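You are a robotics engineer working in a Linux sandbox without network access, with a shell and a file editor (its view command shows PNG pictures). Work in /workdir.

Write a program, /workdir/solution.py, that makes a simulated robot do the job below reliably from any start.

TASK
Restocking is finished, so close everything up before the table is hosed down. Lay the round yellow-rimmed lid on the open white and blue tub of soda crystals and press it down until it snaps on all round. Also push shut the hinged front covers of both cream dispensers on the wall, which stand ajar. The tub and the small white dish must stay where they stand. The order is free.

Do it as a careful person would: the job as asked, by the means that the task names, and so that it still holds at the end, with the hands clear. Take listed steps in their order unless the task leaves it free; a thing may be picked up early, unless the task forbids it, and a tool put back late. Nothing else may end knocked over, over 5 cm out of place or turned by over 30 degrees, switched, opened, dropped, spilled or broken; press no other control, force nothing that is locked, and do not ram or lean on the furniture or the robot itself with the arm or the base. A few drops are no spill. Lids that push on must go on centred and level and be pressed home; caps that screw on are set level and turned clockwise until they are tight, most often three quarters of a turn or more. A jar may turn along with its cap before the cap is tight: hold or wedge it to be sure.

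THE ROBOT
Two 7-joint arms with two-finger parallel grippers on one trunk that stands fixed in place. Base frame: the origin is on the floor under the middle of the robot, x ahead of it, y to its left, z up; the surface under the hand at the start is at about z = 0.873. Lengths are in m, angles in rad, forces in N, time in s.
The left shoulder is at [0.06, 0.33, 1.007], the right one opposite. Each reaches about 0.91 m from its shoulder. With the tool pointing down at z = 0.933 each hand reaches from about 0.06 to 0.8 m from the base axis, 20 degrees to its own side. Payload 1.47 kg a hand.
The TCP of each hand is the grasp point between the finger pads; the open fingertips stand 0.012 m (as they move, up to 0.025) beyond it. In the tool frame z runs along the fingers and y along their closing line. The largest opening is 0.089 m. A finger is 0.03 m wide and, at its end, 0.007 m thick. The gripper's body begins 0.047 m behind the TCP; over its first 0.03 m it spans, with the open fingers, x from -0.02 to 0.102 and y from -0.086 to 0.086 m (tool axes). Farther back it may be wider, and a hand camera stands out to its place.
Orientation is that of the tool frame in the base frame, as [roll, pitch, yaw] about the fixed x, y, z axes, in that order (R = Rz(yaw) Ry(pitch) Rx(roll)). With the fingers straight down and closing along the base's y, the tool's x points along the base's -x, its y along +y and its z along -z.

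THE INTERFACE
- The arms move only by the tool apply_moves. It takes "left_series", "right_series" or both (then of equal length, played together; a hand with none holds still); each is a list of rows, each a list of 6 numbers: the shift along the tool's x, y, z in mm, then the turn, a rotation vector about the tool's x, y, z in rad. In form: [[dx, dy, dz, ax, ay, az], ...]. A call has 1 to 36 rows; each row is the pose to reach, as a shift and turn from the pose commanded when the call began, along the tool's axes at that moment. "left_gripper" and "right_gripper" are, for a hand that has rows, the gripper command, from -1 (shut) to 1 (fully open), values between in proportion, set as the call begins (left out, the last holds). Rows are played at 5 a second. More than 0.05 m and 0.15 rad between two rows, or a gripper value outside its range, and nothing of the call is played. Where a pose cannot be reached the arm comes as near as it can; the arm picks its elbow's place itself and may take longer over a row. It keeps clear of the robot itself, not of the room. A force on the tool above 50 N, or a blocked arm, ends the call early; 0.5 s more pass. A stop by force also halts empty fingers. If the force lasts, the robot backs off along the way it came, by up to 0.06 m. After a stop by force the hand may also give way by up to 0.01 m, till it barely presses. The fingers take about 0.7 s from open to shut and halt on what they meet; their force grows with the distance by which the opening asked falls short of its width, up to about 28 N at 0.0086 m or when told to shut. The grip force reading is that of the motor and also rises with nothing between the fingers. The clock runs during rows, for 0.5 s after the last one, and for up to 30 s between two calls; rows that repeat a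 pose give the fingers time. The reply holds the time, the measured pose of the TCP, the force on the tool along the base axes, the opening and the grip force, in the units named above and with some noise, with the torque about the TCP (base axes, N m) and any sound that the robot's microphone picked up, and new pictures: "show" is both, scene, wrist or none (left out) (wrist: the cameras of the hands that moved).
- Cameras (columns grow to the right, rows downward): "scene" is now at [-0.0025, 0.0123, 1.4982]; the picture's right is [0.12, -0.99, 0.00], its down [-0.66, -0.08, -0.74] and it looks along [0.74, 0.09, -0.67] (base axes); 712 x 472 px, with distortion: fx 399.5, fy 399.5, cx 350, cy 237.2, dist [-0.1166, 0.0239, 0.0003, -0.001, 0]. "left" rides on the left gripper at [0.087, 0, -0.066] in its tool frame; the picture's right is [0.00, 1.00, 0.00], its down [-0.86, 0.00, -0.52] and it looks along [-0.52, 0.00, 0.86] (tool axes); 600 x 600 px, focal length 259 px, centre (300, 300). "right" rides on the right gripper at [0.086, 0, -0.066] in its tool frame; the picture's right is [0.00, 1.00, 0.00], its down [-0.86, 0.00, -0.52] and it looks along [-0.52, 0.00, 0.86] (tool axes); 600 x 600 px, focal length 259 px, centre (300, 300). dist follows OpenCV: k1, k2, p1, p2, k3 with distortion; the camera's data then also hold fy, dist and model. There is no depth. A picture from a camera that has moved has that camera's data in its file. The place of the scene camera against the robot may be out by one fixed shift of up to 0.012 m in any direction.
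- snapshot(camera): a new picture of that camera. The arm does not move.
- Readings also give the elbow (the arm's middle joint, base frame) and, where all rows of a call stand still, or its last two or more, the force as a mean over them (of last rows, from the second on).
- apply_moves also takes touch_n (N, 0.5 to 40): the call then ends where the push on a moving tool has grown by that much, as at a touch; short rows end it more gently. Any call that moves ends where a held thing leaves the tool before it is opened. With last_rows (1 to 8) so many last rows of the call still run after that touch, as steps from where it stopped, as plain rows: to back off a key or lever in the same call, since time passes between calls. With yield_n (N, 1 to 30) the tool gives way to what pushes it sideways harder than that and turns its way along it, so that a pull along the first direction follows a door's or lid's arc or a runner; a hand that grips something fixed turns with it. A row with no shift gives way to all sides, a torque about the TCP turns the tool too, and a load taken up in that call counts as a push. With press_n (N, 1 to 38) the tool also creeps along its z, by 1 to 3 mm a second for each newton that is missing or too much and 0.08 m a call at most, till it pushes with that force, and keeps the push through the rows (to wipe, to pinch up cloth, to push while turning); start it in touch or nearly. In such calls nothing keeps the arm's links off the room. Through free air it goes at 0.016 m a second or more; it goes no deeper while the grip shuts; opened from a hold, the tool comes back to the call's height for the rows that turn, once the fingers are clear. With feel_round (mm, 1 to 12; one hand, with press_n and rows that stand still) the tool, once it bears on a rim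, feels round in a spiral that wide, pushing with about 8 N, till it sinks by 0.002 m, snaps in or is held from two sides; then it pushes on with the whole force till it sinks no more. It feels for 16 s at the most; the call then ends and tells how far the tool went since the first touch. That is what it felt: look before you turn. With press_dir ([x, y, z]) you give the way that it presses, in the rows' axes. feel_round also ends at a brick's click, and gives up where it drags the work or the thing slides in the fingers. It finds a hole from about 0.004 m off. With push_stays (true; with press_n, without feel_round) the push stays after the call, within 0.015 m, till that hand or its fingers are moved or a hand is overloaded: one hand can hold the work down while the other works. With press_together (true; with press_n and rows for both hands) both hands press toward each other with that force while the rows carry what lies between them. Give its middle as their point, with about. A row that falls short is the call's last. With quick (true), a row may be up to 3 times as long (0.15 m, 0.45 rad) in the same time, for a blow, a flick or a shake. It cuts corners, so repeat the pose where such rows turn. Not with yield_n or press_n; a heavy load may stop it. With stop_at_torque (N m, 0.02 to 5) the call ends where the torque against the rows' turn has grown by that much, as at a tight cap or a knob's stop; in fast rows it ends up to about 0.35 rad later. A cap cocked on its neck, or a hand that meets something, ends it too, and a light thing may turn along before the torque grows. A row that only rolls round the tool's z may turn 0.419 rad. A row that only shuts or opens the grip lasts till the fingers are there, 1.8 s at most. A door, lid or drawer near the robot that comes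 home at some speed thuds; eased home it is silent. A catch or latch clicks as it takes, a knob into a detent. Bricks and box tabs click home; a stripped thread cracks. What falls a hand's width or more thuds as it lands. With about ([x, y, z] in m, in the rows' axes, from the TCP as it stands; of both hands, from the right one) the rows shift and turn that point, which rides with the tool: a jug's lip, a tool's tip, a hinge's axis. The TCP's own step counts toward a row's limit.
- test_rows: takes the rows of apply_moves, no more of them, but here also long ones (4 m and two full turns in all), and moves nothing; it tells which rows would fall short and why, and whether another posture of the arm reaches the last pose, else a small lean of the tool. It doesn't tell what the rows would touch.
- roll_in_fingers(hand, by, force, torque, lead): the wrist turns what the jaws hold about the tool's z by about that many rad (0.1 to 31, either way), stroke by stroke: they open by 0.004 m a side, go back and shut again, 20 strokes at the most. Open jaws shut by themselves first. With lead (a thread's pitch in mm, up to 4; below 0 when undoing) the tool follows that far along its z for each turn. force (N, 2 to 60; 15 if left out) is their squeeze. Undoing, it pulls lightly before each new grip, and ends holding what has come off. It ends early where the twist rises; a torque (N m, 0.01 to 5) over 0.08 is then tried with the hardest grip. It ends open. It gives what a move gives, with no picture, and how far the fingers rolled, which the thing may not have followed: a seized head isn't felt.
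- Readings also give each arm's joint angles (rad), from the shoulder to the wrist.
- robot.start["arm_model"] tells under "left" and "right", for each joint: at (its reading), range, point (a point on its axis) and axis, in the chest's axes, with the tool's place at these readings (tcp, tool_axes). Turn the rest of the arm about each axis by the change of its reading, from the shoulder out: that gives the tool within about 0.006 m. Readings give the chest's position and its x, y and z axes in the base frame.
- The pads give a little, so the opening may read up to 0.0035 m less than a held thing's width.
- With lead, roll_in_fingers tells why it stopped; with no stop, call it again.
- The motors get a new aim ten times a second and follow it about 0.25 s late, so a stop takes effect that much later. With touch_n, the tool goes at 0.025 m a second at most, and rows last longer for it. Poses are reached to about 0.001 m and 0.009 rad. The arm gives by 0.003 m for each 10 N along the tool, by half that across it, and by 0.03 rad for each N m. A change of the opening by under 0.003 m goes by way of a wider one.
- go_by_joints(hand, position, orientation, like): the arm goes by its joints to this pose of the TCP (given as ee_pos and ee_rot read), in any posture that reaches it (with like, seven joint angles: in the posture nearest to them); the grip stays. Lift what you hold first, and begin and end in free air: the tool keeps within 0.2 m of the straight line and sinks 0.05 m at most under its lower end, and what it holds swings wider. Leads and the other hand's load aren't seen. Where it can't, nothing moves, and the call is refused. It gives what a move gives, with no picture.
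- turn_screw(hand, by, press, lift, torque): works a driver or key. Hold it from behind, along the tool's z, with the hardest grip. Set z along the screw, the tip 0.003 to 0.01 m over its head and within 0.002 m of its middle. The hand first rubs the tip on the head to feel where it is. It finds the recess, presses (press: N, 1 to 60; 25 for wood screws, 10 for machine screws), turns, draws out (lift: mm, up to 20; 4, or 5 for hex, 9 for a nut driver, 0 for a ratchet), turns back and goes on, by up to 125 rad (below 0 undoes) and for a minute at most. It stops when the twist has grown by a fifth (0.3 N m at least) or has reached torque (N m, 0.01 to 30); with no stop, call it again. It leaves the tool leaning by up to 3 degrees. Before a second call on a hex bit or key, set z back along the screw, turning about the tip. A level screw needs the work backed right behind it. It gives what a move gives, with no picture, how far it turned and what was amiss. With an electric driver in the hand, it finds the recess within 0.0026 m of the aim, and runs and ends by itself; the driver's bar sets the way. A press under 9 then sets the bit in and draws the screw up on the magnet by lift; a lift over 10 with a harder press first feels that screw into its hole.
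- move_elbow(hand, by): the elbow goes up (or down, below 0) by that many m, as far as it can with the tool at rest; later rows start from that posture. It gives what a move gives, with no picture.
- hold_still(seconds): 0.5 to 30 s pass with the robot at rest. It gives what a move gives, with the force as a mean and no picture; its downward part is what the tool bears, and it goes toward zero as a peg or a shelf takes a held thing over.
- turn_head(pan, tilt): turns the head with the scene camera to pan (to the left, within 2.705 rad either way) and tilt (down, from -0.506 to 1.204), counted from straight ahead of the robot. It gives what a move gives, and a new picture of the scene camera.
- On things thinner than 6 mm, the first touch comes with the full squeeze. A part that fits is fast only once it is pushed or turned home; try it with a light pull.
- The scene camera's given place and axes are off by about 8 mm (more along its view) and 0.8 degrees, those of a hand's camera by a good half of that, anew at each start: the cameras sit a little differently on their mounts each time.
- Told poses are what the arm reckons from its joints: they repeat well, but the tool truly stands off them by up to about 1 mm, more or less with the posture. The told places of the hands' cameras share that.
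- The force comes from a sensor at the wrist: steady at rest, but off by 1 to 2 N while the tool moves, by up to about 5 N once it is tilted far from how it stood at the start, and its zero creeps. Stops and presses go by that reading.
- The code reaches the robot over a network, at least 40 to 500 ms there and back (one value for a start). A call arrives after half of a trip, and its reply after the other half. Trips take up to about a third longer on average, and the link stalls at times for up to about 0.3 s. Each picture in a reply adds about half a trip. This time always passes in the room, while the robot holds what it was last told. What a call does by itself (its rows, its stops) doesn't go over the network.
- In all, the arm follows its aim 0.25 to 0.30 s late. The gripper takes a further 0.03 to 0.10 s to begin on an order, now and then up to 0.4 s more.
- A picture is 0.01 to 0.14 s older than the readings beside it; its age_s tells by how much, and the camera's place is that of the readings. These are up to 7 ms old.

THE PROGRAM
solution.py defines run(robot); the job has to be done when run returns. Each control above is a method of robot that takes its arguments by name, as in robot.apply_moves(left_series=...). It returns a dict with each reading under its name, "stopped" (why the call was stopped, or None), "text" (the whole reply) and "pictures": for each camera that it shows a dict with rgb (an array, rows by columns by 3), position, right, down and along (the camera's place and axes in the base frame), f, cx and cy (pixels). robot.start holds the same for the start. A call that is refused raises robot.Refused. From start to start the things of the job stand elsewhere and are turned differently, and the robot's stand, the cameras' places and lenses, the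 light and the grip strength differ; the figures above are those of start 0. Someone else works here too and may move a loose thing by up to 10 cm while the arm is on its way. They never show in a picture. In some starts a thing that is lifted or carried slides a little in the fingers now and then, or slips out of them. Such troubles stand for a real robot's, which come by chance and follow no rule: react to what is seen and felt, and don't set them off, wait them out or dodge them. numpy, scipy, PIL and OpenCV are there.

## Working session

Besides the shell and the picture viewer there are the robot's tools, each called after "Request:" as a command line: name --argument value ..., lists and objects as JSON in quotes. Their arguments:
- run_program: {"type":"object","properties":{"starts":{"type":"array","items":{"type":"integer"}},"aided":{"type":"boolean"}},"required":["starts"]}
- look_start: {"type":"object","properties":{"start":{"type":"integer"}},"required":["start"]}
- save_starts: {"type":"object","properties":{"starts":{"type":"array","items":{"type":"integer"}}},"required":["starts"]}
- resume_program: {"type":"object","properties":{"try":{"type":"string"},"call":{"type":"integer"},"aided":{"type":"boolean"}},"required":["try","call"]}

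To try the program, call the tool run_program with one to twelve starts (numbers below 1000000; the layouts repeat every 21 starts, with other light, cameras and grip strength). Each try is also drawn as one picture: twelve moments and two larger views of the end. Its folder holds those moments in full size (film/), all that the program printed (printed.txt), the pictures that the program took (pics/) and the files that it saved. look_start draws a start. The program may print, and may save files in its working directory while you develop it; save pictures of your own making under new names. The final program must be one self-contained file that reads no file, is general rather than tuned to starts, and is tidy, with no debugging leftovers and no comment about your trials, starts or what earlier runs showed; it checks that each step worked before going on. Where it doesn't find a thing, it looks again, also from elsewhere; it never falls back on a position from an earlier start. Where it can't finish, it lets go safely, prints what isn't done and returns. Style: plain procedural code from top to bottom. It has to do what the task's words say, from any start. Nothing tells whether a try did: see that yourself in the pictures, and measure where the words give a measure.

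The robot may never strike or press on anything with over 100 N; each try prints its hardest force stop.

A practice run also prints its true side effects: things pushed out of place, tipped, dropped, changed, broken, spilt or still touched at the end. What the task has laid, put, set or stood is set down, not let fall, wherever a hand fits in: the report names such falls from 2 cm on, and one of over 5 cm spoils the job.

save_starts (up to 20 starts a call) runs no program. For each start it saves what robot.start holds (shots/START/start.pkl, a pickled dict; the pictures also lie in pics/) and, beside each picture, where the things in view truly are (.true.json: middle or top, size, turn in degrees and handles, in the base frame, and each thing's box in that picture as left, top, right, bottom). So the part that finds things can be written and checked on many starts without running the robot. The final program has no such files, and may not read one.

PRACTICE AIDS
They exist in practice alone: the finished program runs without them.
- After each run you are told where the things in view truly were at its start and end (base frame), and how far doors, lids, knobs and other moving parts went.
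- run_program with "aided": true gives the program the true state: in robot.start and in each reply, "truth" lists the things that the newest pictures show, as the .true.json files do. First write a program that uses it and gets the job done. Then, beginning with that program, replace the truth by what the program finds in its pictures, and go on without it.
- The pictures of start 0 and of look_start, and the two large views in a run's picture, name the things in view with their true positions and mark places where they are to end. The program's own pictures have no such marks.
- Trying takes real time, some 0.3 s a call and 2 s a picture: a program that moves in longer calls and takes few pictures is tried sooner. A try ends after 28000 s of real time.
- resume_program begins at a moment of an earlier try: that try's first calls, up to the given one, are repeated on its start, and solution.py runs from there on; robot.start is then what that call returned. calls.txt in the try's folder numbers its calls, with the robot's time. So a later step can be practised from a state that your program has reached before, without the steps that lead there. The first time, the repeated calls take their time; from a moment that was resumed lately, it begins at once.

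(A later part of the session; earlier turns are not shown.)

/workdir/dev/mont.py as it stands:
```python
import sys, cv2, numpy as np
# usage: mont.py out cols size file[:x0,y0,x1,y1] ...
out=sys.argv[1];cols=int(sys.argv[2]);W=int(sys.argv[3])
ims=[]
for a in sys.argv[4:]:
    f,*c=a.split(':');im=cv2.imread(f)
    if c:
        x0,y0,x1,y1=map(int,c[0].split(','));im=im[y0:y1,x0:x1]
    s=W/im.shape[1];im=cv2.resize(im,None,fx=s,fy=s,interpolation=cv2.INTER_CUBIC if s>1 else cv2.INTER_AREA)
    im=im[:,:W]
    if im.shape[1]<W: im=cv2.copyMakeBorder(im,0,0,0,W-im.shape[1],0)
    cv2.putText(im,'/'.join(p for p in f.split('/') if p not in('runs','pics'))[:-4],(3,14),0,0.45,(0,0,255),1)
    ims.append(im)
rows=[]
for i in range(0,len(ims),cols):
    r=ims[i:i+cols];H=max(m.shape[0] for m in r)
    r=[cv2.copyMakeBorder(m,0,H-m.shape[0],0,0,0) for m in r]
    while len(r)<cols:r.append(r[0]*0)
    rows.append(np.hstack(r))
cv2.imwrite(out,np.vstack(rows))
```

View /workdir/dev/a.png

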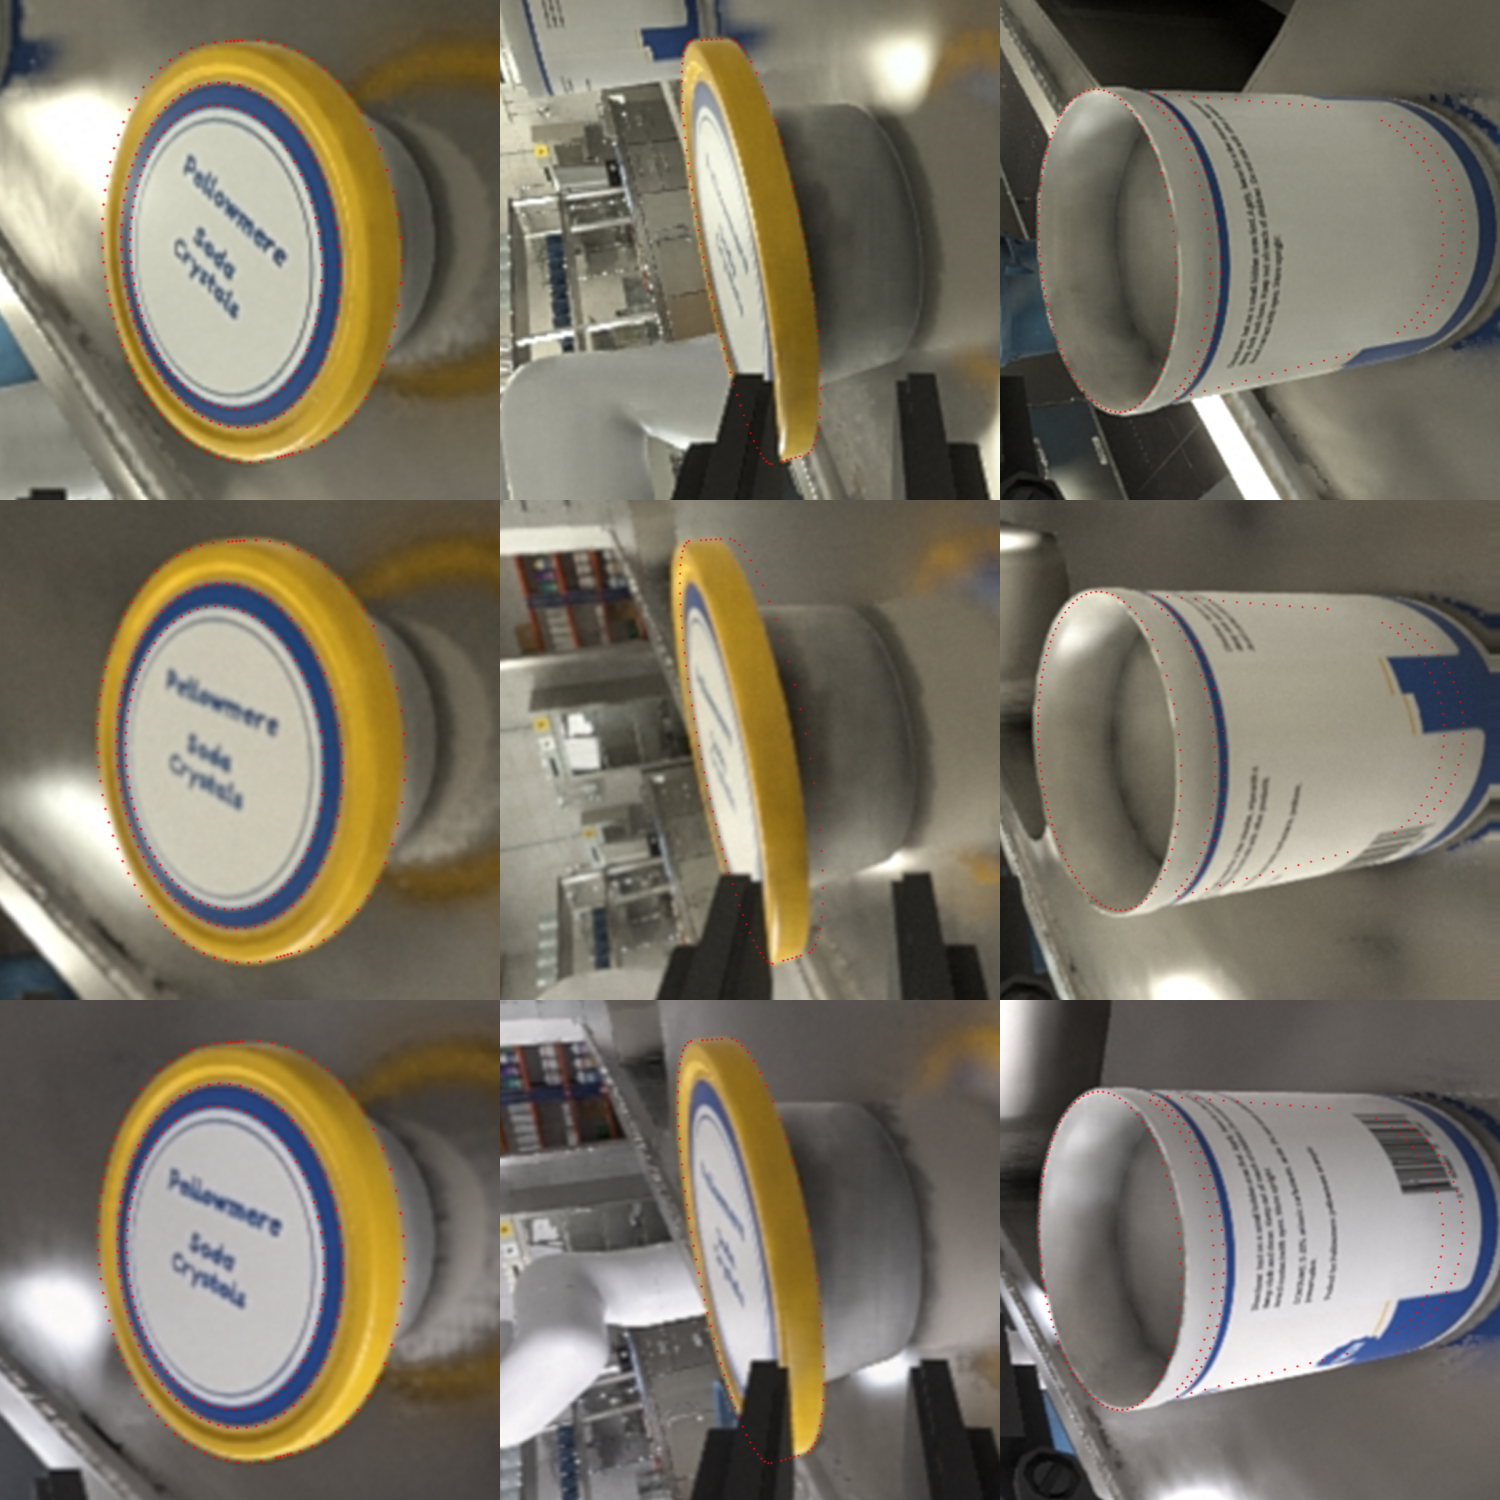

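```bash
cd /workdir && ls dev runs | head -80 && cat dev/p_motion.py
```

```text
dev:
M009.pkl
a.png
base.py
kin.py
ld.py
m0.png
m1.png
mont.py
p_aid.py
p_const.py
p_motion.py
p_vision.py
summ.py
t1.py
t2.py
t3.py
t4.py

runs:
003_start0
004_start0
005_start0
006_start0
007_start0
008_start0
008_start20
009_start10
009_start11
009_start12
009_start13
009_start2
009_start3
009_start4
009_start5
009_start6
009_start7
009_start8
009_start9
import numpy as np
import cv2
from scipy.spatial.transform import Rotation
from scipy.optimize import least_squares
from scipy.ndimage import map_coordinates

UP = np.array([0.0, 0.0, 1.0])
HANDS = ("left", "right")
TABLE_Z = 0.873
MAX_OPENING = 0.0889
TIP = 0.024
state = {}


def unit(v):
    return np.asarray(v, float) / np.linalg.norm(v)


def heading(degrees):
    return np.array([np.cos(np.radians(degrees)), np.sin(np.radians(degrees)), 0.0])


def frame(z, x):
    z = unit(z)
    x = unit(x - z * np.dot(x, z))
    return np.column_stack([x, np.cross(z, x), z])


def aim(azimuth, dip, roll=0.0):
    """Tool axes for fingers that point along the azimuth and dip below level; at roll 0 the camera is on top."""
    ahead, dip = heading(azimuth), np.radians(dip)
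    axes = frame(ahead * np.cos(dip) - UP * np.sin(dip), ahead * np.sin(dip) + UP * np.cos(dip))
    return axes @ Rotation.from_euler("z", roll, degrees=True).as_matrix()


def tool_pose(hand):
    reading = state["reading"]
    return np.array(reading[hand + "_ee_pos"]), Rotation.from_euler("xyz", reading[hand + "_ee_rot"]).as_matrix()


def joints(hand):
    return np.array([state["reading"][hand + "_joint angles"]], float)


def forward(hand, q):
    """Tool place and axes, and the joints' points and axes, for a batch of postures."""
    model = state["arms"][hand]
    turn, shift = np.tile(np.eye(3), (len(q), 1, 1)), np.tile(state["chest"], (len(q), 1))
    points, axes = np.zeros((len(q), 7, 3)), np.zeros((len(q), 7, 3))
    for i in range(7):
        point, axis = np.array(model["point"][i]), unit(model["axis"][i])
        points[:, i], axes[:, i] = turn @ point + shift, turn @ axis
        cross = np.cross(np.eye(3), axis)
        angle = (q[:, i] - model["at"][i])[:, None, None]
        turn = turn @ (np.eye(3) + np.sin(angle) * cross + (1 - np.cos(angle)) * (cross @ cross))
        shift = points[:, i] - turn @ point
    return turn @ np.array(model["tcp"]) + shift, turn @ np.array(model["tool_axes"]).T, points, axes


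def inverse(hand, q, pose, steps):
    """Least-motion steps toward the pose; gives the postures and how far each still is from it."""
    low, high = np.array(state["arms"][hand]["range"]).T
    for step in range(steps + 1):
        place, tool, points, axes = forward(hand, q)
        twist = Rotation.from_matrix(pose[1] @ tool.transpose(0, 2, 1)).as_rotvec()
        error = np.hstack([pose[0] - place, 0.3 * twist])
        if step == steps:
            return q, np.linalg.norm(error, axis=1)
        jacobian = np.concatenate([np.cross(axes, place[:, None] - points), 0.3 * axes], axis=2)
        gram = jacobian.transpose(0, 2, 1) @ jacobian + 1e-4 * np.eye(6)
        change = (jacobian @ np.linalg.solve(gram, error[:, :, None]))[:, :, 0]
        q = np.clip(q + change / np.maximum(1, 2 * np.abs(change).max(axis=1, keepdims=True)), low, high)


def spheres(hand, q):
    """Balls that cover the arm; the last three cover the hand."""
    place, tool, points, axes = forward(hand, q)
    elbow, wrist, across = points[:, 3], points[:, 4], axes[:, 5]
    along = axes[:, 4] * np.sign(np.sum(axes[:, 4] * (wrist - elbow), axis=1, keepdims=True))
    balls = [(elbow, 0.08), (wrist - 0.34 * along, 0.06), (wrist - 0.26 * along, 0.05), (wrist - 0.17 * along, 0.05)]
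    balls += [(wrist - back * along + side * across, 0.045) for back in (0, 0.09) for side in (-0.05, 0.05)]
    in_tool = [([0, 0, -0.24], 0.05), ([0, 0, -0.17], 0.045),
               ([0, 0, -0.08], 0.065), ([0.087, 0, -0.066], 0.025), ([0, 0, 0], 0.03)]
    balls += [(place + tool @ np.array(centre, float), radius) for centre, radius in in_tool]
    return np.stack([centre for centre, _ in balls], axis=1), np.array([radius for _, radius in balls])


def clearance(hand, q, near=()):
    """Least gap from the arm to the room and the other arm; the hand itself may come to the things named in near."""
    centres, radii = spheres(hand, q)
    gaps = []
    for name, (low, high) in state["boxes"].items():
        beyond = np.maximum(low - centres, centres - high)
        distance = np.linalg.norm(np.maximum(beyond, 0), axis=2) + np.minimum(beyond.max(axis=2), 0)
        gaps.append((distance - radii)[:, :-3 if name in near else None].min(axis=1))
    other = HANDS[hand == "left"]
    other_centres, other_radii = spheres(other, joints(other))
    apart = np.linalg.norm(centres[:, :, None] - other_centres[0], axis=3) - radii[:, None] - other_radii
    return np.min(gaps + [apart.min(axis=(1, 2))], axis=0)


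def between(start, end, step, turn):
    """Poses along the straight line from start to end, the end included."""
    twist = Rotation.from_matrix(start[1].T @ end[1]).as_rotvec()
    count = int(max(1, np.ceil(np.linalg.norm(end[0] - start[0]) / step), np.ceil(np.linalg.norm(twist) / turn)))
    return [(start[0] + (end[0] - start[0]) * k / count, start[1] @ Rotation.from_rotvec(twist * k / count).as_matrix())
            for k in range(1, count + 1)]


def rehearse(hand, q, poses):
    """Follows straight lines through the poses from each posture; gives the end postures and a rating, good if above 0."""
    low, high = np.array(state["arms"][hand]["range"]).T
    rating = np.full(len(q), 1.0)
    for start, end in zip(poses, poses[1:]):
        for pose in between(start, end, 0.02, 0.07):
            before = q
            q, miss = inverse(hand, q, pose, 3)
            room = (clearance(hand, q, start[2:] + end[2:]) - 0.02) / 0.06
            travel = (np.minimum(q - low, high - q).min(axis=1) - 0.1) / 0.4
            smooth = (0.45 - np.abs(q - before).max(axis=1)) / 0.25
            rating = np.min([rating, room, travel, smooth, np.where(miss < 0.001, 1, -1)], axis=0)
    return q, rating


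def postures(hand, poses):
    """Postures for the first pose from which the rest can be followed, with their ratings, best first."""
    seeds = np.random.default_rng(0).uniform([-1, -0.8, -1, 0.8, -2.8, 0.2, -2.8], [1.8, 1, 1, 2.6, 2.8, 2, 2.8], (60, 7))
    q, miss = inverse(hand, np.vstack([joints(hand), seeds]), poses[0], 25)
    q = q[(miss < 0.001) & (np.abs(q[:, 2]) < 1.7)]
    if len(q) == 0:
        return []
    _, rating = rehearse(hand, q, [poses[0]] + poses)
    liking = rating + 2 * forward(hand, q)[2][:, 3, 2] - 0.04 * np.abs(q - joints(hand)).sum(axis=1)
    return [(q[i], rating[i]) for i in np.argsort(-liking) if rating[i] > 0]


def call(robot, name, **arguments):
    state["reading"] = getattr(robot, name)(**arguments)
    log(name, arguments)  # DEV
    return state["reading"]


def slide(robot, hand, poses, step=0.025, turn=0.09, opening=None, rest=1, **options):
    """Moves the tool along straight lines through the poses; ends early if a call is stopped."""
    path = []
    for end in poses:
        path += between(path[-1] if path else tool_pose(hand), end, step, turn)
    path += [path[-1]] * rest
    if opening is not None:
        options[hand + "_gripper"] = float(np.clip(2 * opening / MAX_OPENING - 1, -1, 1))
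    for first in range(0, len(path), 36):
        place, tool = tool_pose(hand)
        rows = [[*(1000 * tool.T @ (p - place)), *Rotation.from_matrix(tool.T @ axes).as_rotvec()]
                for p, axes in path[first:first + 36]]
        reading = call(robot, "apply_moves", **{hand + "_series": np.array(rows).tolist()}, **options)
        if reading["stopped"]:
            break
    return reading


def swing(robot, hand, q, pose):
    """Goes by the joints to the posture if the way there is clear."""
    now = joints(hand)
    gaps = clearance(hand, now + np.linspace(0, 1, 30)[:, None] * (q - now))
    if gaps.min() < min(0.04, gaps[0] - 0.002, gaps[-1] - 0.002):
        return False
    try:
        call(robot, "go_by_joints", hand=hand, position=pose[0].tolist(), like=q.tolist(),
             orientation=Rotation.from_matrix(pose[1]).as_euler("xyz").tolist())
    except robot.Refused as e:
        out("refused", e)  # DEV
        return False
    return np.linalg.norm(tool_pose(hand)[0] - pose[0]) < 0.01


def rest_pose(hand):
    side = 1 if hand == "left" else -1
    return np.array([0.27, 0.42 * side, 1.22]), aim(20 * side, 90, 90 * side)


def reach(robot, hand, poses, detour=True):
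    """Brings the tool to the first pose, in a posture from which the others can be followed."""
    q, way = rehearse(hand, joints(hand), [tool_pose(hand), poses[0]])
    straight = min(way[0], rehearse(hand, q, poses)[1][0])
    options = [] if straight > 0.8 else postures(hand, poses)
    for q, rating in options[:12]:
        if (straight <= 0 or rating > straight + 0.3) and swing(robot, hand, q, poses[0]):
            return True
    if straight > 0:
        return not slide(robot, hand, poses[:1])["stopped"]
    if options and detour:
        return reach(robot, hand, [rest_pose(hand)], False) and reach(robot, hand, poses, False)
    return False


def block(name, low, high):
    state["boxes"][name] = (np.array(low, float), np.array(high, float))


def begin(robot):
    state.clear()
    state.update(reading=robot.start, arms=robot.start["arm_model"], boxes={},
                 chest=np.array(robot.start["chest position"]))
    block("table", [0.15, -2, 0], [2, 2, TABLE_Z])
    block("trunk", [-0.3, -0.09, 0], [0.05, 0.09, 1.7])
    block("unseen", [0.5, -2, 0], [2, 2, 2])


def log(name, arguments):  # DEV
    r = state["reading"]  # DEV
    h = arguments.get("hand") or ("left" if "left_series" in arguments else "right")  # DEV
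    if h + "_ee_pos" not in r: return  # DEV
    extra = [l[:130] for l in r["text"].split("\n") if not l.startswith(("clock", "left_", "right_", "chest", "head", "left joints", "right joints", "hardest", "stops so"))]  # DEV
    out("  .", r["clock"], name[:5], h[0], r[h + "_ee_pos"], np.round(r[h + "_joint angles"], 2).tolist(), "F", r[h + "_contact_force"], "w", r[h + "_grip_width"], *extra)  # DEV
def out(*a):  # DEV
    with open("log.txt", "a") as f: print(*a, file=f)  # DEV
```

```bash
cd /workdir && cat dev/p_const.py dev/p_vision.py dev/p_aid.py dev/ld.py dev/t4.py; cat solution.py | tail -120
```

```text
LID_RADIUS, LID_HEIGHT = 0.059, 0.0095
LID_RING, LID_FACE = (0.0433, 0.049), 0.003
TUB_RADIUS, TUB_HEIGHT, TUB_TAPER = 0.055, 0.107, 0.1
TUB_STRIPES = ((-0.010, -1), (-0.013, 1), (-0.090, -1), (-0.098, 1))


def make_view(picture, mount=np.zeros(6)):
    """A picture's colour channels and camera; mount is the camera's shift and turn off its told place."""
    red, green, blue = np.moveaxis(cv2.GaussianBlur(picture["rgb"].astype(np.float32), (0, 0), 0.7), 2, 0)
    total = cv2.GaussianBlur(red + green + blue, (0, 0), 5) + 60
    channels = {"yellow": (np.minimum(red, green) - blue) / total, "blue": (blue - red) / total,
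                "green": (green - np.maximum(red, blue)) / total, "light": 0.6 * (red + green + blue) / total}
    axes = np.column_stack([picture["right"], picture["down"], picture["along"]])
    return {"channels": channels, "told": (np.array(picture["position"]), axes), "mount": np.array(mount),
            "focal": np.array([picture["f"], picture.get("fy", picture["f"])]),
            "centre": np.array([picture["cx"], picture["cy"]]) - 0.5, "dist": np.array(picture.get("dist", np.zeros(5)))}


def camera_pose(view):
    place, axes = view["told"]
    return place + axes @ view["mount"][:3], axes @ Rotation.from_rotvec(view["mount"][3:]).as_matrix()


def project(view, points):
    """Pixels of base-frame points; far off the picture for those beside or behind the camera."""
    place, axes = camera_pose(view)
    local = (points - place) @ axes
    depth = np.maximum(local[..., 2], 1e-4)
    x, y = np.clip(local[..., 0] / depth, -3, 3), np.clip(local[..., 1] / depth, -3, 3)
    k1, k2, p1, p2, k3 = view["dist"]
    r2 = np.minimum(x * x + y * y, 2.0)
    gain = 1 + r2 * (k1 + r2 * (k2 + r2 * k3))
    bent = [x * gain + 2 * p1 * x * y + p2 * (r2 + 2 * x * x), y * gain + p1 * (r2 + 2 * y * y) + 2 * p2 * x * y]
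    return np.stack(bent, axis=-1) * view["focal"] + view["centre"]


def rays(view, pixels):
    flat = ((np.reshape(pixels, (-1, 1, 2)) - view["centre"]) / view["focal"]).astype(float)
    flat = cv2.undistortPoints(flat, np.eye(3), view["dist"])[:, 0]
    return np.column_stack([flat, np.ones(len(flat))]) @ camera_pose(view)[1].T


def sample(view, channel, pixels):
    return map_coordinates(view["channels"][channel], [pixels[..., 1], pixels[..., 0]], order=1, cval=np.nan)


def placed(pose, points):
    """Points of a thing in the base frame; its pose is a place and a rotation vector."""
    return Rotation.from_rotvec(pose[3:6]).apply(points) + pose[:3]


def circle(radius, height, angles):
    """Points on a level circle, with the directions along it and away from its axis."""
    outward = np.column_stack([np.cos(angles), np.sin(angles), np.zeros(len(angles))])
    return radius * outward + height * UP, np.cross(UP, outward), outward


def flanks(eye, lower, upper, count):
    """The two side lines of a cone between two (radius, height) rings as the eye sees them, as edge samples."""
    slope = (upper[0] - lower[0]) / (upper[1] - lower[1])
    half = np.arccos(np.clip((lower[0] + slope * (eye[2] - lower[1])) / np.hypot(*eye[:2]), -1, 1))
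    if not 0.3 < half < 2:
        return np.zeros((3, 0, 3))
    angles = np.repeat(np.arctan2(eye[1], eye[0]) + np.array([-half, half]), count)
    share = np.tile(np.linspace(0, 1, count), 2)[:, None]
    (bottom, _, outward), (top, _, _) = circle(*lower, angles), circle(*upper, angles)
    return bottom + share * (top - bottom), top - bottom, -outward


def lid_outline(eye):
    """Edge samples about the middle of the lid: points, direction along, side on which the channel is higher, channel, signed."""
    angles, half = np.linspace(0, 2 * np.pi, 72, endpoint=False), LID_HEIGHT / 2
    edges = [(*flanks(eye, (LID_RADIUS, -0.003), (LID_RADIUS, 0.002), 5), "yellow", True)]
    for side in (1, -1):
        points, along, outward = circle(LID_RADIUS, side * half, angles)
        shown = (outward @ eye > LID_RADIUS) != (side * eye[2] > half)
        edges.append((points[shown], along[shown], -(outward + side * UP)[shown], "yellow", True))
    if eye[2] > 0.2 * np.linalg.norm(eye):
        for radius, side in zip(LID_RING, (1, -1)):
            points, along, outward = circle(radius, LID_FACE, angles)
            edges.append((points, along, side * outward, "blue", True))
    return edges


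def tub_radius(height):
    return TUB_RADIUS + TUB_TAPER * height


def tub_outline(eye, lidded=False):
    """Edge samples about the middle of the tub's rim."""
    angles = np.linspace(0, 2 * np.pi, 90, endpoint=False)
    edges = [(*flanks(eye, (tub_radius(-0.085), -0.085), (tub_radius(-0.018), -0.018), 14), "light", False)]
    if not lidded:
        edges.append((*circle(TUB_RADIUS, 0, angles), "light", False))
    for height, side in TUB_STRIPES[2 * lidded:]:
        points, along, outward = circle(tub_radius(height), height, angles)
        sight = eye - points
        shown = np.sum((outward - TUB_TAPER * UP) * sight, axis=1) > 0.2 * np.linalg.norm(sight, axis=1)
        edges.append((points[shown], along[shown], np.tile(side * UP, (shown.sum(), 1)), "blue", True))
    return edges


def find_edges(view, outline, pose, span):
    """Searches across each edge sample; gives points, normals and pixels of those found, and how many were in view."""
    eye = Rotation.from_rotvec(pose[3:]).inv().apply(camera_pose(view)[0] - pose[:3])
    offsets = np.arange(-span - 0.5, span + 0.6, 0.5)
    found, in_view = [(np.zeros((0, 3)), np.zeros((0, 2)), np.zeros((0, 2)))], 0
    for points, along, rising, channel, signed in outline(eye):
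        if len(points) == 0:
            continue
        pixels = project(view, placed(pose, points))
        tangent = project(view, placed(pose, points + 1e-4 * along)) - pixels
        tangent /= np.linalg.norm(tangent, axis=1, keepdims=True) + 1e-12
        normal = tangent[:, ::-1] * [1, -1]
        normal *= np.sign(np.sum(normal * (project(view, placed(pose, points + 1e-4 * rising)) - pixels), axis=1))[:, None]
        across = pixels[:, None] + offsets[:, None] * normal[:, None]
        slope = np.mean([sample(view, channel, across + k * tangent[:, None] + 0.5 * normal[:, None])
                         - sample(view, channel, across + k * tangent[:, None] - 0.5 * normal[:, None]) for k in (-1, 0, 1)], axis=0)
        visible = np.isfinite(slope).all(axis=1)
        slope = np.nan_to_num(slope if signed else np.abs(slope))
        middle = slope[:, 1:-1]
        peaks = (middle >= slope[:, :-2]) & (middle > slope[:, 2:]) & (middle > 0.008)
        best = np.argmax(peaks * middle / (1 + (offsets[1:-1] / span) ** 2), axis=1) + 1
        before, at, after = (slope[np.arange(len(best)), best + k] for k in (-1, 0, 1))
        shift = offsets[best] + 0.25 * (after - before) / np.maximum(2 * at - before - after, 1e-9)
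        keep = visible & peaks.any(axis=1)
        found.append((points[keep], normal[keep], (pixels + shift[:, None] * normal)[keep]))
        in_view += visible.sum()
    return *(np.vstack(part) for part in zip(*found)), in_view


def fit(views, outline, pose, spread, spans, calibrate=False):
    """Fits a thing's pose to its edges, and if asked the camera's mount; gives the pose and the least share matched in a view."""
    prior, scale = np.r_[pose, np.zeros(6)], np.r_[spread, [0.004] * 3, [0.008] * 3]
    count = 12 if calibrate else 6
    values = np.r_[pose, views[0]["mount"]][:count]

    def misses(values):
        for view in views if calibrate else []:
            view["mount"] = values[6:]
        return [np.sum(normals * (project(view, placed(values, points)) - pixels), axis=1)
                for view, (points, normals, pixels, _) in zip(views, edges)]

    def residuals(values):
        miss = np.concatenate(misses(values))
        soft = 0.2 * span + 0.2
        return np.r_[np.sign(miss) * soft * np.sqrt(np.log1p((miss / soft) ** 2)), 2 * (values - prior[:count]) / scale[:count]]

    for span in spans:
        edges = [find_edges(view, outline, values[:6], span) for view in views]
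        values = least_squares(residuals, values, x_scale=scale[:count], max_nfev=12).x
    shares = [np.sum(np.abs(miss) < 0.8) / max(found[3], 40) for miss, found in zip(misses(values), edges)]
    return values[:6], min(shares)
np.set_printoptions(precision=4,suppress=True)
known={}
def truth(name):
    for t in state['reading'].get('truth',[]): known[t['name']]=t
    return known.get(name)
def tr(*names):
    for n in names:
        t=truth(n)
        if t: print('T',n,t['centre'],t.get('tilt',''),t.get('now',''))
def cover_poses(pivot,az,dip,roll,z,r=0.06):
    R=aim(az,dip,roll);out=[]
    for a,o in[(45,0.05),(45,0.015),(30,0.01),(15,0.007),(5,0.005),(0,-0.003)]:
        al=heading(-90-a);n=heading(180-a)
        tip=np.array([pivot[0],pivot[1],z])+al*r+n*o
        out.append((tip-R[:,2]*TIP,R))
    return out
def room(lid,tub,piv):
    del state['boxes']['unseen']
    block('wall',[piv[0]+0.09,-2,0],[2,2,3])
    block('disp',[piv[0]-0.07,piv[1]-0.2,1.15],[2,piv[1],1.47])
    block('left',[0.48,piv[1]+0.25,0],[2,2,3])
    block('tub',tub-[0.055,0.055,0.2],tub+[0.055,0.055,0])
    block('lid',lid-[0.06,0.06,0.2],lid+[0.06,0.06,0.005])
import sys,json,glob,re,pickle,os
import numpy as np, cv2
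np.set_printoptions(precision=4,suppress=True,linewidth=200)
def load(f):
    p=json.load(open(f[:-4]+'.json'));p['rgb']=cv2.imread(f)[:,:,::-1];return p
def pics(run,cam): return sorted(glob.glob(f'/workdir/runs/{run}/pics/*_{cam}.png'))
for _f in('const','motion','vision'): exec(open(f'/workdir/dev/p_{_f}.py').read())
def draw(pic,view,items,crop=None,z=2):
    im=cv2.resize(np.ascontiguousarray(pic['rgb'][:,:,::-1]),None,fx=z,fy=z,interpolation=cv2.INTER_CUBIC);allp=[]
    for outline,pose in items:
        eye=Rotation.from_rotvec(pose[3:]).inv().apply(camera_pose(view)[0]-pose[:3])
        for e in outline(eye):
            if len(e[0]):
                for p in project(view,placed(pose,e[0])): cv2.circle(im,tuple(int(round(v)) for v in((p+0.5)*z-0.5)*8),8,(0,0,255),-1,cv2.LINE_AA,3);allp.append(p)
    if crop:
        a=np.array(allp)*z;c=((a.min(0)+a.max(0))/2).astype(int);r=int(np.ptp(a,axis=0).max()/2*1.15+10)
        im=cv2.resize(cv2.getRectSubPix(im,(2*r,2*r),tuple(map(float,c))),(crop,crop),interpolation=cv2.INTER_AREA)
    return im
def grid(ims,cols,out='/workdir/dev/a.png'):
    ims=list(ims)
    while len(ims)%cols: ims.append(ims[0]*0)
    cv2.imwrite(out,np.vstack([np.hstack(ims[i:i+cols]) for i in range(0,len(ims),cols)]))
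def true0(s):
    th={}
    for c in('scene','left','right'):
        for t in json.load(open(f'/workdir/shots/{s%21}/pics/000_{c}.true.json'))['things']: th[t['name']]=t
    pv=np.array(th['soap dispenser cover']['pivot'])
    return np.array([pv[0]-0.488,pv[1]-0.296,0.9137]),np.array(th['soda crystals tub']['centre'][:2]+[0.98]),pv
exec(open('dev/ld.py').read())
import time
ims=[];M={}
for s in range(2,14):
    lid,tub,_=true0(s);F=pics(f'009_start{s}','right');P=[load(f) for f in F];V=[make_view(p) for p in P]
    t=time.time()
    L=[fit([v],lid_outline,np.r_[lid,0,0,0],[0.01]*3+[0.02,0.02,1e-3],(12,8,4,2)) for v in V[1:3]]
    pose,q=fit(V[1:3],lid_outline,np.r_[lid,0,0,0],[1e-4]*3+[1e-3]*3,(12,8,4,2,2),True)
    m=V[1]['mount'];M[s]=m
    for v in V:v['mount']=m
    T=[fit([v],tub_outline,np.r_[tub,0,0,0],[0.01]*3+[1e-3]*3,(8,4,2,2)) for v in (V[1],V[5])]
    print(s,[((p[:3]-lid)*1000).round(1).tolist()+[round(q,2)] for p,q in L],'cal',round(q,2),(m*1000).round(1),'tub',[((p[:3]-tub)*1000).round(1).tolist()+[round(q,2)] for p,q in T],round(time.time()-t,1))
    if s in(4,7,10): ims+=[draw(P[1],V[1],[(lid_outline,pose)],500,4),draw(P[2],V[2],[(lid_outline,pose)],500,4),draw(P[5],V[5],[(tub_outline,np.r_[tub,0,0,0])],500,3)]
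grid(ims,3);pickle.dump(M,open('dev/M009.pkl','wb'))
    if gaps.min() < min(0.04, gaps[0] - 0.002, gaps[-1] - 0.002):
        return False
    try:
        call(robot, "go_by_joints", hand=hand, position=pose[0].tolist(), like=q.tolist(),
             orientation=Rotation.from_matrix(pose[1]).as_euler("xyz").tolist())
    except robot.Refused as e:
        out("refused", e)  # DEV
        return False
    return np.linalg.norm(tool_pose(hand)[0] - pose[0]) < 0.01


def rest_pose(hand):
    side = 1 if hand == "left" else -1
    return np.array([0.27, 0.42 * side, 1.22]), aim(20 * side, 90, 90 * side)


def reach(robot, hand, poses, detour=True):
    """Brings the tool to the first pose, in a posture from which the others can be followed."""
    q, way = rehearse(hand, joints(hand), [tool_pose(hand), poses[0]])
    straight = min(way[0], rehearse(hand, q, poses)[1][0])
    options = [] if straight > 0.8 else postures(hand, poses)
    for q, rating in options[:12]:
        if (straight <= 0 or rating > straight + 0.3) and swing(robot, hand, q, poses[0]):
            return True
    if straight > 0:
        return not slide(robot, hand, poses[:1])["stopped"]
    if options and detour:
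        return reach(robot, hand, [rest_pose(hand)], False) and reach(robot, hand, poses, False)
    return False


def block(name, low, high):
    state["boxes"][name] = (np.array(low, float), np.array(high, float))


def begin(robot):
    state.clear()
    state.update(reading=robot.start, arms=robot.start["arm_model"], boxes={},
                 chest=np.array(robot.start["chest position"]))
    block("table", [0.15, -2, 0], [2, 2, TABLE_Z])
    block("trunk", [-0.3, -0.09, 0], [0.05, 0.09, 1.7])
    block("unseen", [0.5, -2, 0], [2, 2, 2])


def log(name, arguments):  # DEV
    r = state["reading"]  # DEV
    h = arguments.get("hand") or ("left" if "left_series" in arguments else "right")  # DEV
    if h + "_ee_pos" not in r: return  # DEV
    extra = [l[:130] for l in r["text"].split("\n") if not l.startswith(("clock", "left_", "right_", "chest", "head", "left joints", "right joints", "hardest", "stops so"))]  # DEV
    out("  .", r["clock"], name[:5], h[0], r[h + "_ee_pos"], np.round(r[h + "_joint angles"], 2).tolist(), "F", r[h + "_contact_force"], "w", r[h + "_grip_width"], *extra)  # DEV
def out(*a):  # DEV
    with open("log.txt", "a") as f: print(*a, file=f)  # DEV
np.set_printoptions(precision=4,suppress=True)
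known={}
def truth(name):
    for t in state['reading'].get('truth',[]): known[t['name']]=t
    return known.get(name)
def tr(*names):
    for n in names:
        t=truth(n)
        if t: print('T',n,t['centre'],t.get('tilt',''),t.get('now',''))
def cover_poses(pivot,az,dip,roll,z,r=0.06):
    R=aim(az,dip,roll);out=[]
    for a,o in[(45,0.05),(45,0.015),(30,0.01),(15,0.007),(5,0.005),(0,-0.003)]:
        al=heading(-90-a);n=heading(180-a)
        tip=np.array([pivot[0],pivot[1],z])+al*r+n*o
        out.append((tip-R[:,2]*TIP,R))
    return out
def room(lid,tub,piv):
    del state['boxes']['unseen']
    block('wall',[piv[0]+0.09,-2,0],[2,2,3])
    block('disp',[piv[0]-0.07,piv[1]-0.2,1.15],[2,piv[1],1.47])
    block('left',[0.48,piv[1]+0.25,0],[2,2,3])
    block('tub',tub-[0.055,0.055,0.2],tub+[0.055,0.055,0])
    block('lid',lid-[0.06,0.06,0.2],lid+[0.06,0.06,0.005])
def pick_poses(lid,az,roll):
    u=heading(az);R=aim(az,22,roll);n=aim(az,22)[:,0]
    p=lid-u*0.059-UP*0.0045+R[:,2]*(0.010-TIP)+n*0.0075
    N=('table','lid')
    return [(p-u*0.04+UP*0.12,R),(p-u*0.03,R,*N),(p,R,*N),(p+UP*0.03,aim(az,10,roll),*N),(p+UP*0.11,aim(az,5,roll),*N)]
def place_poses(tub,az,roll,off=np.array([0,0,0.0726])):
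    R=aim(az,10,roll);p=tub+UP*0.0095-R@off;u=heading(az)
    return [(p+UP*0.04,R,'tub'),(p,R,'tub'),(p-u*0.03,R,'tub'),(p-u*0.08+UP*0.1,R,'tub')]
def rep(tag,h='right'):
    call_=state['reading'];p,R=tool_pose(h)
    l=truth('lid');t=truth('soda crystals tub');d=truth('ramekin')
    out(tag,'t',call_['clock'],'lid',l and (l['centre'],l['tilt']),'inhand',l and (R.T@(np.array(l['centre'])-p)),'tub',t and t['centre'],'dish',d and d['centre'],'w',call_[h+'_grip_width'])
def run(robot):
    begin(robot)
    rep('start')
    for h in HANDS: reach(robot,h,[rest_pose(h)])
    pv=np.array(truth('soap dispenser cover')['pivot'])
    call(robot,'turn_head',pan=float(np.arctan2(pv[1]-0.2,0.45)),tilt=0.8);rep('head')
    T=lambda:np.array(truth('soda crystals tub')['centre'][:2]+[0.98])
    L=lambda:np.array(truth('lid')['centre'][:2]+[0.9135])
    room(L(),T(),pv);h='right'
    for az,az2 in[(90,90),(90,75),(90,60),(75,75),(75,60),(105,90),(105,105)]:
        P=pick_poses(L(),az,90)+place_poses(T(),az2,90)
        o=postures(h,P);out(az,az2,len(o),o[:1])
        if o and o[0][1]>0.5:break
    out('reach',reach(robot,h,P));rep('above')
    slide(robot,h,P[:1],opening=0.022,show='both');rep('above')
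    P=pick_poses(L(),az,90)
    slide(robot,h,P[:2],step=0.015,show='wrist');rep('pre')
    P=pick_poses(L(),az,90)
    slide(robot,h,P[1:2],step=0.015);rep('pre')
    slide(robot,h,P[2:3],step=0.005);rep('in')
    slide(robot,h,P[2:3],opening=0,rest=3);rep('shut')
    slide(robot,h,P[3:4],step=0.005);rep('lift1')
    slide(robot,h,P[4:5],step=0.01,show='wrist');rep('lift2')
    for k in range(2):
        Q=place_poses(T(),az2,90)
        slide(robot,h,Q[:1],step=0.015,show='wrist');rep('over')
    p,R=tool_pose(h);off=R.T@(np.array(truth('lid')['centre'])-p)
    if np.linalg.norm(off)>0.1: print('LOST');return
    Q=place_poses(T(),az2,90,off)
    slide(robot,h,Q[1:2],step=0.005);rep('down')
    slide(robot,h,[(Q[1][0]+UP*0.002,Q[1][1])],opening=0.015,rest=3);rep('open')
    slide(robot,h,[(Q[2][0]+UP*0.002,Q[2][1])],step=0.003,show='wrist');rep('out')
    slide(robot,h,Q[3:],show='wrist');rep('away')
```

```bash
cd /workdir && python dev/mont.py dev/a.png 3 560 $(ls runs/009_start4/pics/*_right.png | sed -n '2,3p;5p;8p') $(ls runs/009_start4/pics/*_scene.png | head -2); ls runs/009_start4/pics; grep -v '^  \.' runs/009_start4/log.txt | cut -c1-250
```

```text
000_left.json
000_left.png
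000_right.json
000_right.png
000_scene.json
000_scene.png
005_scene.json
005_scene.png
008_right.json
008_right.png
008_scene.json
008_scene.png
009_right.json
009_right.png
015_right.json
015_right.png
017_right.json
017_right.png
019_right.json
019_right.png
023_right.json
023_right.png
024_right.json
024_right.png
start t 0.0 lid ([0.37, 0.15, 0.914], 0) inhand [-0.0427  0.4804  0.3152] tub [0.329, 0.446, 0.927] dish None w 0.0887
head t 12.6 lid ([0.37, 0.15, 0.914], 0) inhand [ 0.5698 -0.1012  0.3052] tub [0.329, 0.446, 0.927] dish [0.37, 0.15, 0.894] w 0.0887
90 90 17 [(array([ 0.2699, -0.3078,  0.2671,  2.485 ,  1.5906,  0.9789, -0.4979]), np.float64(0.4549436525993233))]
90 75 1 [(array([ 0.644 , -0.2965, -0.0666,  2.4851,  1.5411,  0.8762, -0.4974]), np.float64(0.014872907975577374))]
90 60 0 []
75 75 0 []
75 60 0 []
105 90 19 [(array([-0.4419, -0.0733,  0.847 ,  2.2269,  1.3697,  1.274 , -0.5459]), np.float64(0.45494337797863))]
105 105 23 [(array([-0.4419, -0.0733,  0.847 ,  2.2269,  1.3697,  1.274 , -0.5459]), np.float64(0.5077969059543264))]
reach True
above t 19.7 lid ([0.37, 0.15, 0.914], 0) inhand [0.0006 0.0781 0.1489] tub [0.329, 0.446, 0.927] dish [0.37, 0.15, 0.894] w 0.0887
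above t 20.8 lid ([0.37, 0.15, 0.914], 0) inhand [-0.0009  0.0763  0.1493] tub [0.329, 0.446, 0.927] dish [0.37, 0.15, 0.894] w 0.0215
pre t 24.0 lid ([0.37, 0.15, 0.914], 0) inhand [ 0.0006 -0.0302  0.0948] tub [0.329, 0.446, 0.927] dish [0.37, 0.15, 0.894] w 0.0215
pre t 25.2 lid ([0.37, 0.15, 0.914], 0) inhand [-0.0002 -0.0302  0.0948] tub [0.329, 0.446, 0.927] dish [0.37, 0.15, 0.894] w 0.0215
in t 27.5 lid ([0.37, 0.15, 0.914], 0) inhand [ 0.0002 -0.0191  0.0661] tub [0.329, 0.446, 0.927] dish [0.37, 0.15, 0.894] w 0.0215
shut t 29.1 lid ([0.37, 0.149, 0.914], 1) inhand [-0.0002 -0.018   0.0664] tub [0.329, 0.446, 0.927] dish [0.37, 0.15, 0.894] w 0.0136
lift1 t 31.2 lid ([0.37, 0.151, 0.937], 12) inhand [0.0004 0.0005 0.0714] tub [0.329, 0.446, 0.927] dish [0.37, 0.15, 0.894] w 0.0096
lift2 t 34.0 lid ([0.37, 0.152, 1.024], 6) inhand [0.0009 0.0009 0.0717] tub [0.329, 0.446, 0.927] dish [0.37, 0.15, 0.894] w 0.0096
over t 39.0 lid ([0.329, 0.445, 1.028], 11) inhand [-0.0002  0.0011  0.0718] tub [0.329, 0.446, 0.927] dish [0.37, 0.15, 0.894] w 0.0096
over t 40.3 lid ([0.329, 0.445, 1.029], 11) inhand [-0.0001  0.001   0.072 ] tub [0.329, 0.446, 0.927] dish [0.37, 0.15, 0.894] w 0.0096
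down t 42.9 lid ([0.33, 0.446, 0.993], 9) inhand [ 0.0004 -0.0004  0.0711] tub [0.329, 0.446, 0.927] dish [0.37, 0.15, 0.894] w 0.0096
open t 44.5 lid ([0.329, 0.446, 0.991], 7) inhand [ 0.0002 -0.0005  0.0715] tub [0.329, 0.446, 0.927] dish [0.37, 0.15, 0.894] w 0.0148
out t 47.6 lid ([0.33, 0.444, 0.983], 4) inhand [0.0005 0.0043 0.1008] tub [0.329, 0.446, 0.927] dish [0.37, 0.15, 0.894] w 0.0148
away t 49.7 lid ([0.33, 0.444, 0.983], 4) inhand [0.001  0.0934 0.1669] tub [0.329, 0.446, 0.927] dish [0.37, 0.15, 0.894] w 0.0148
```

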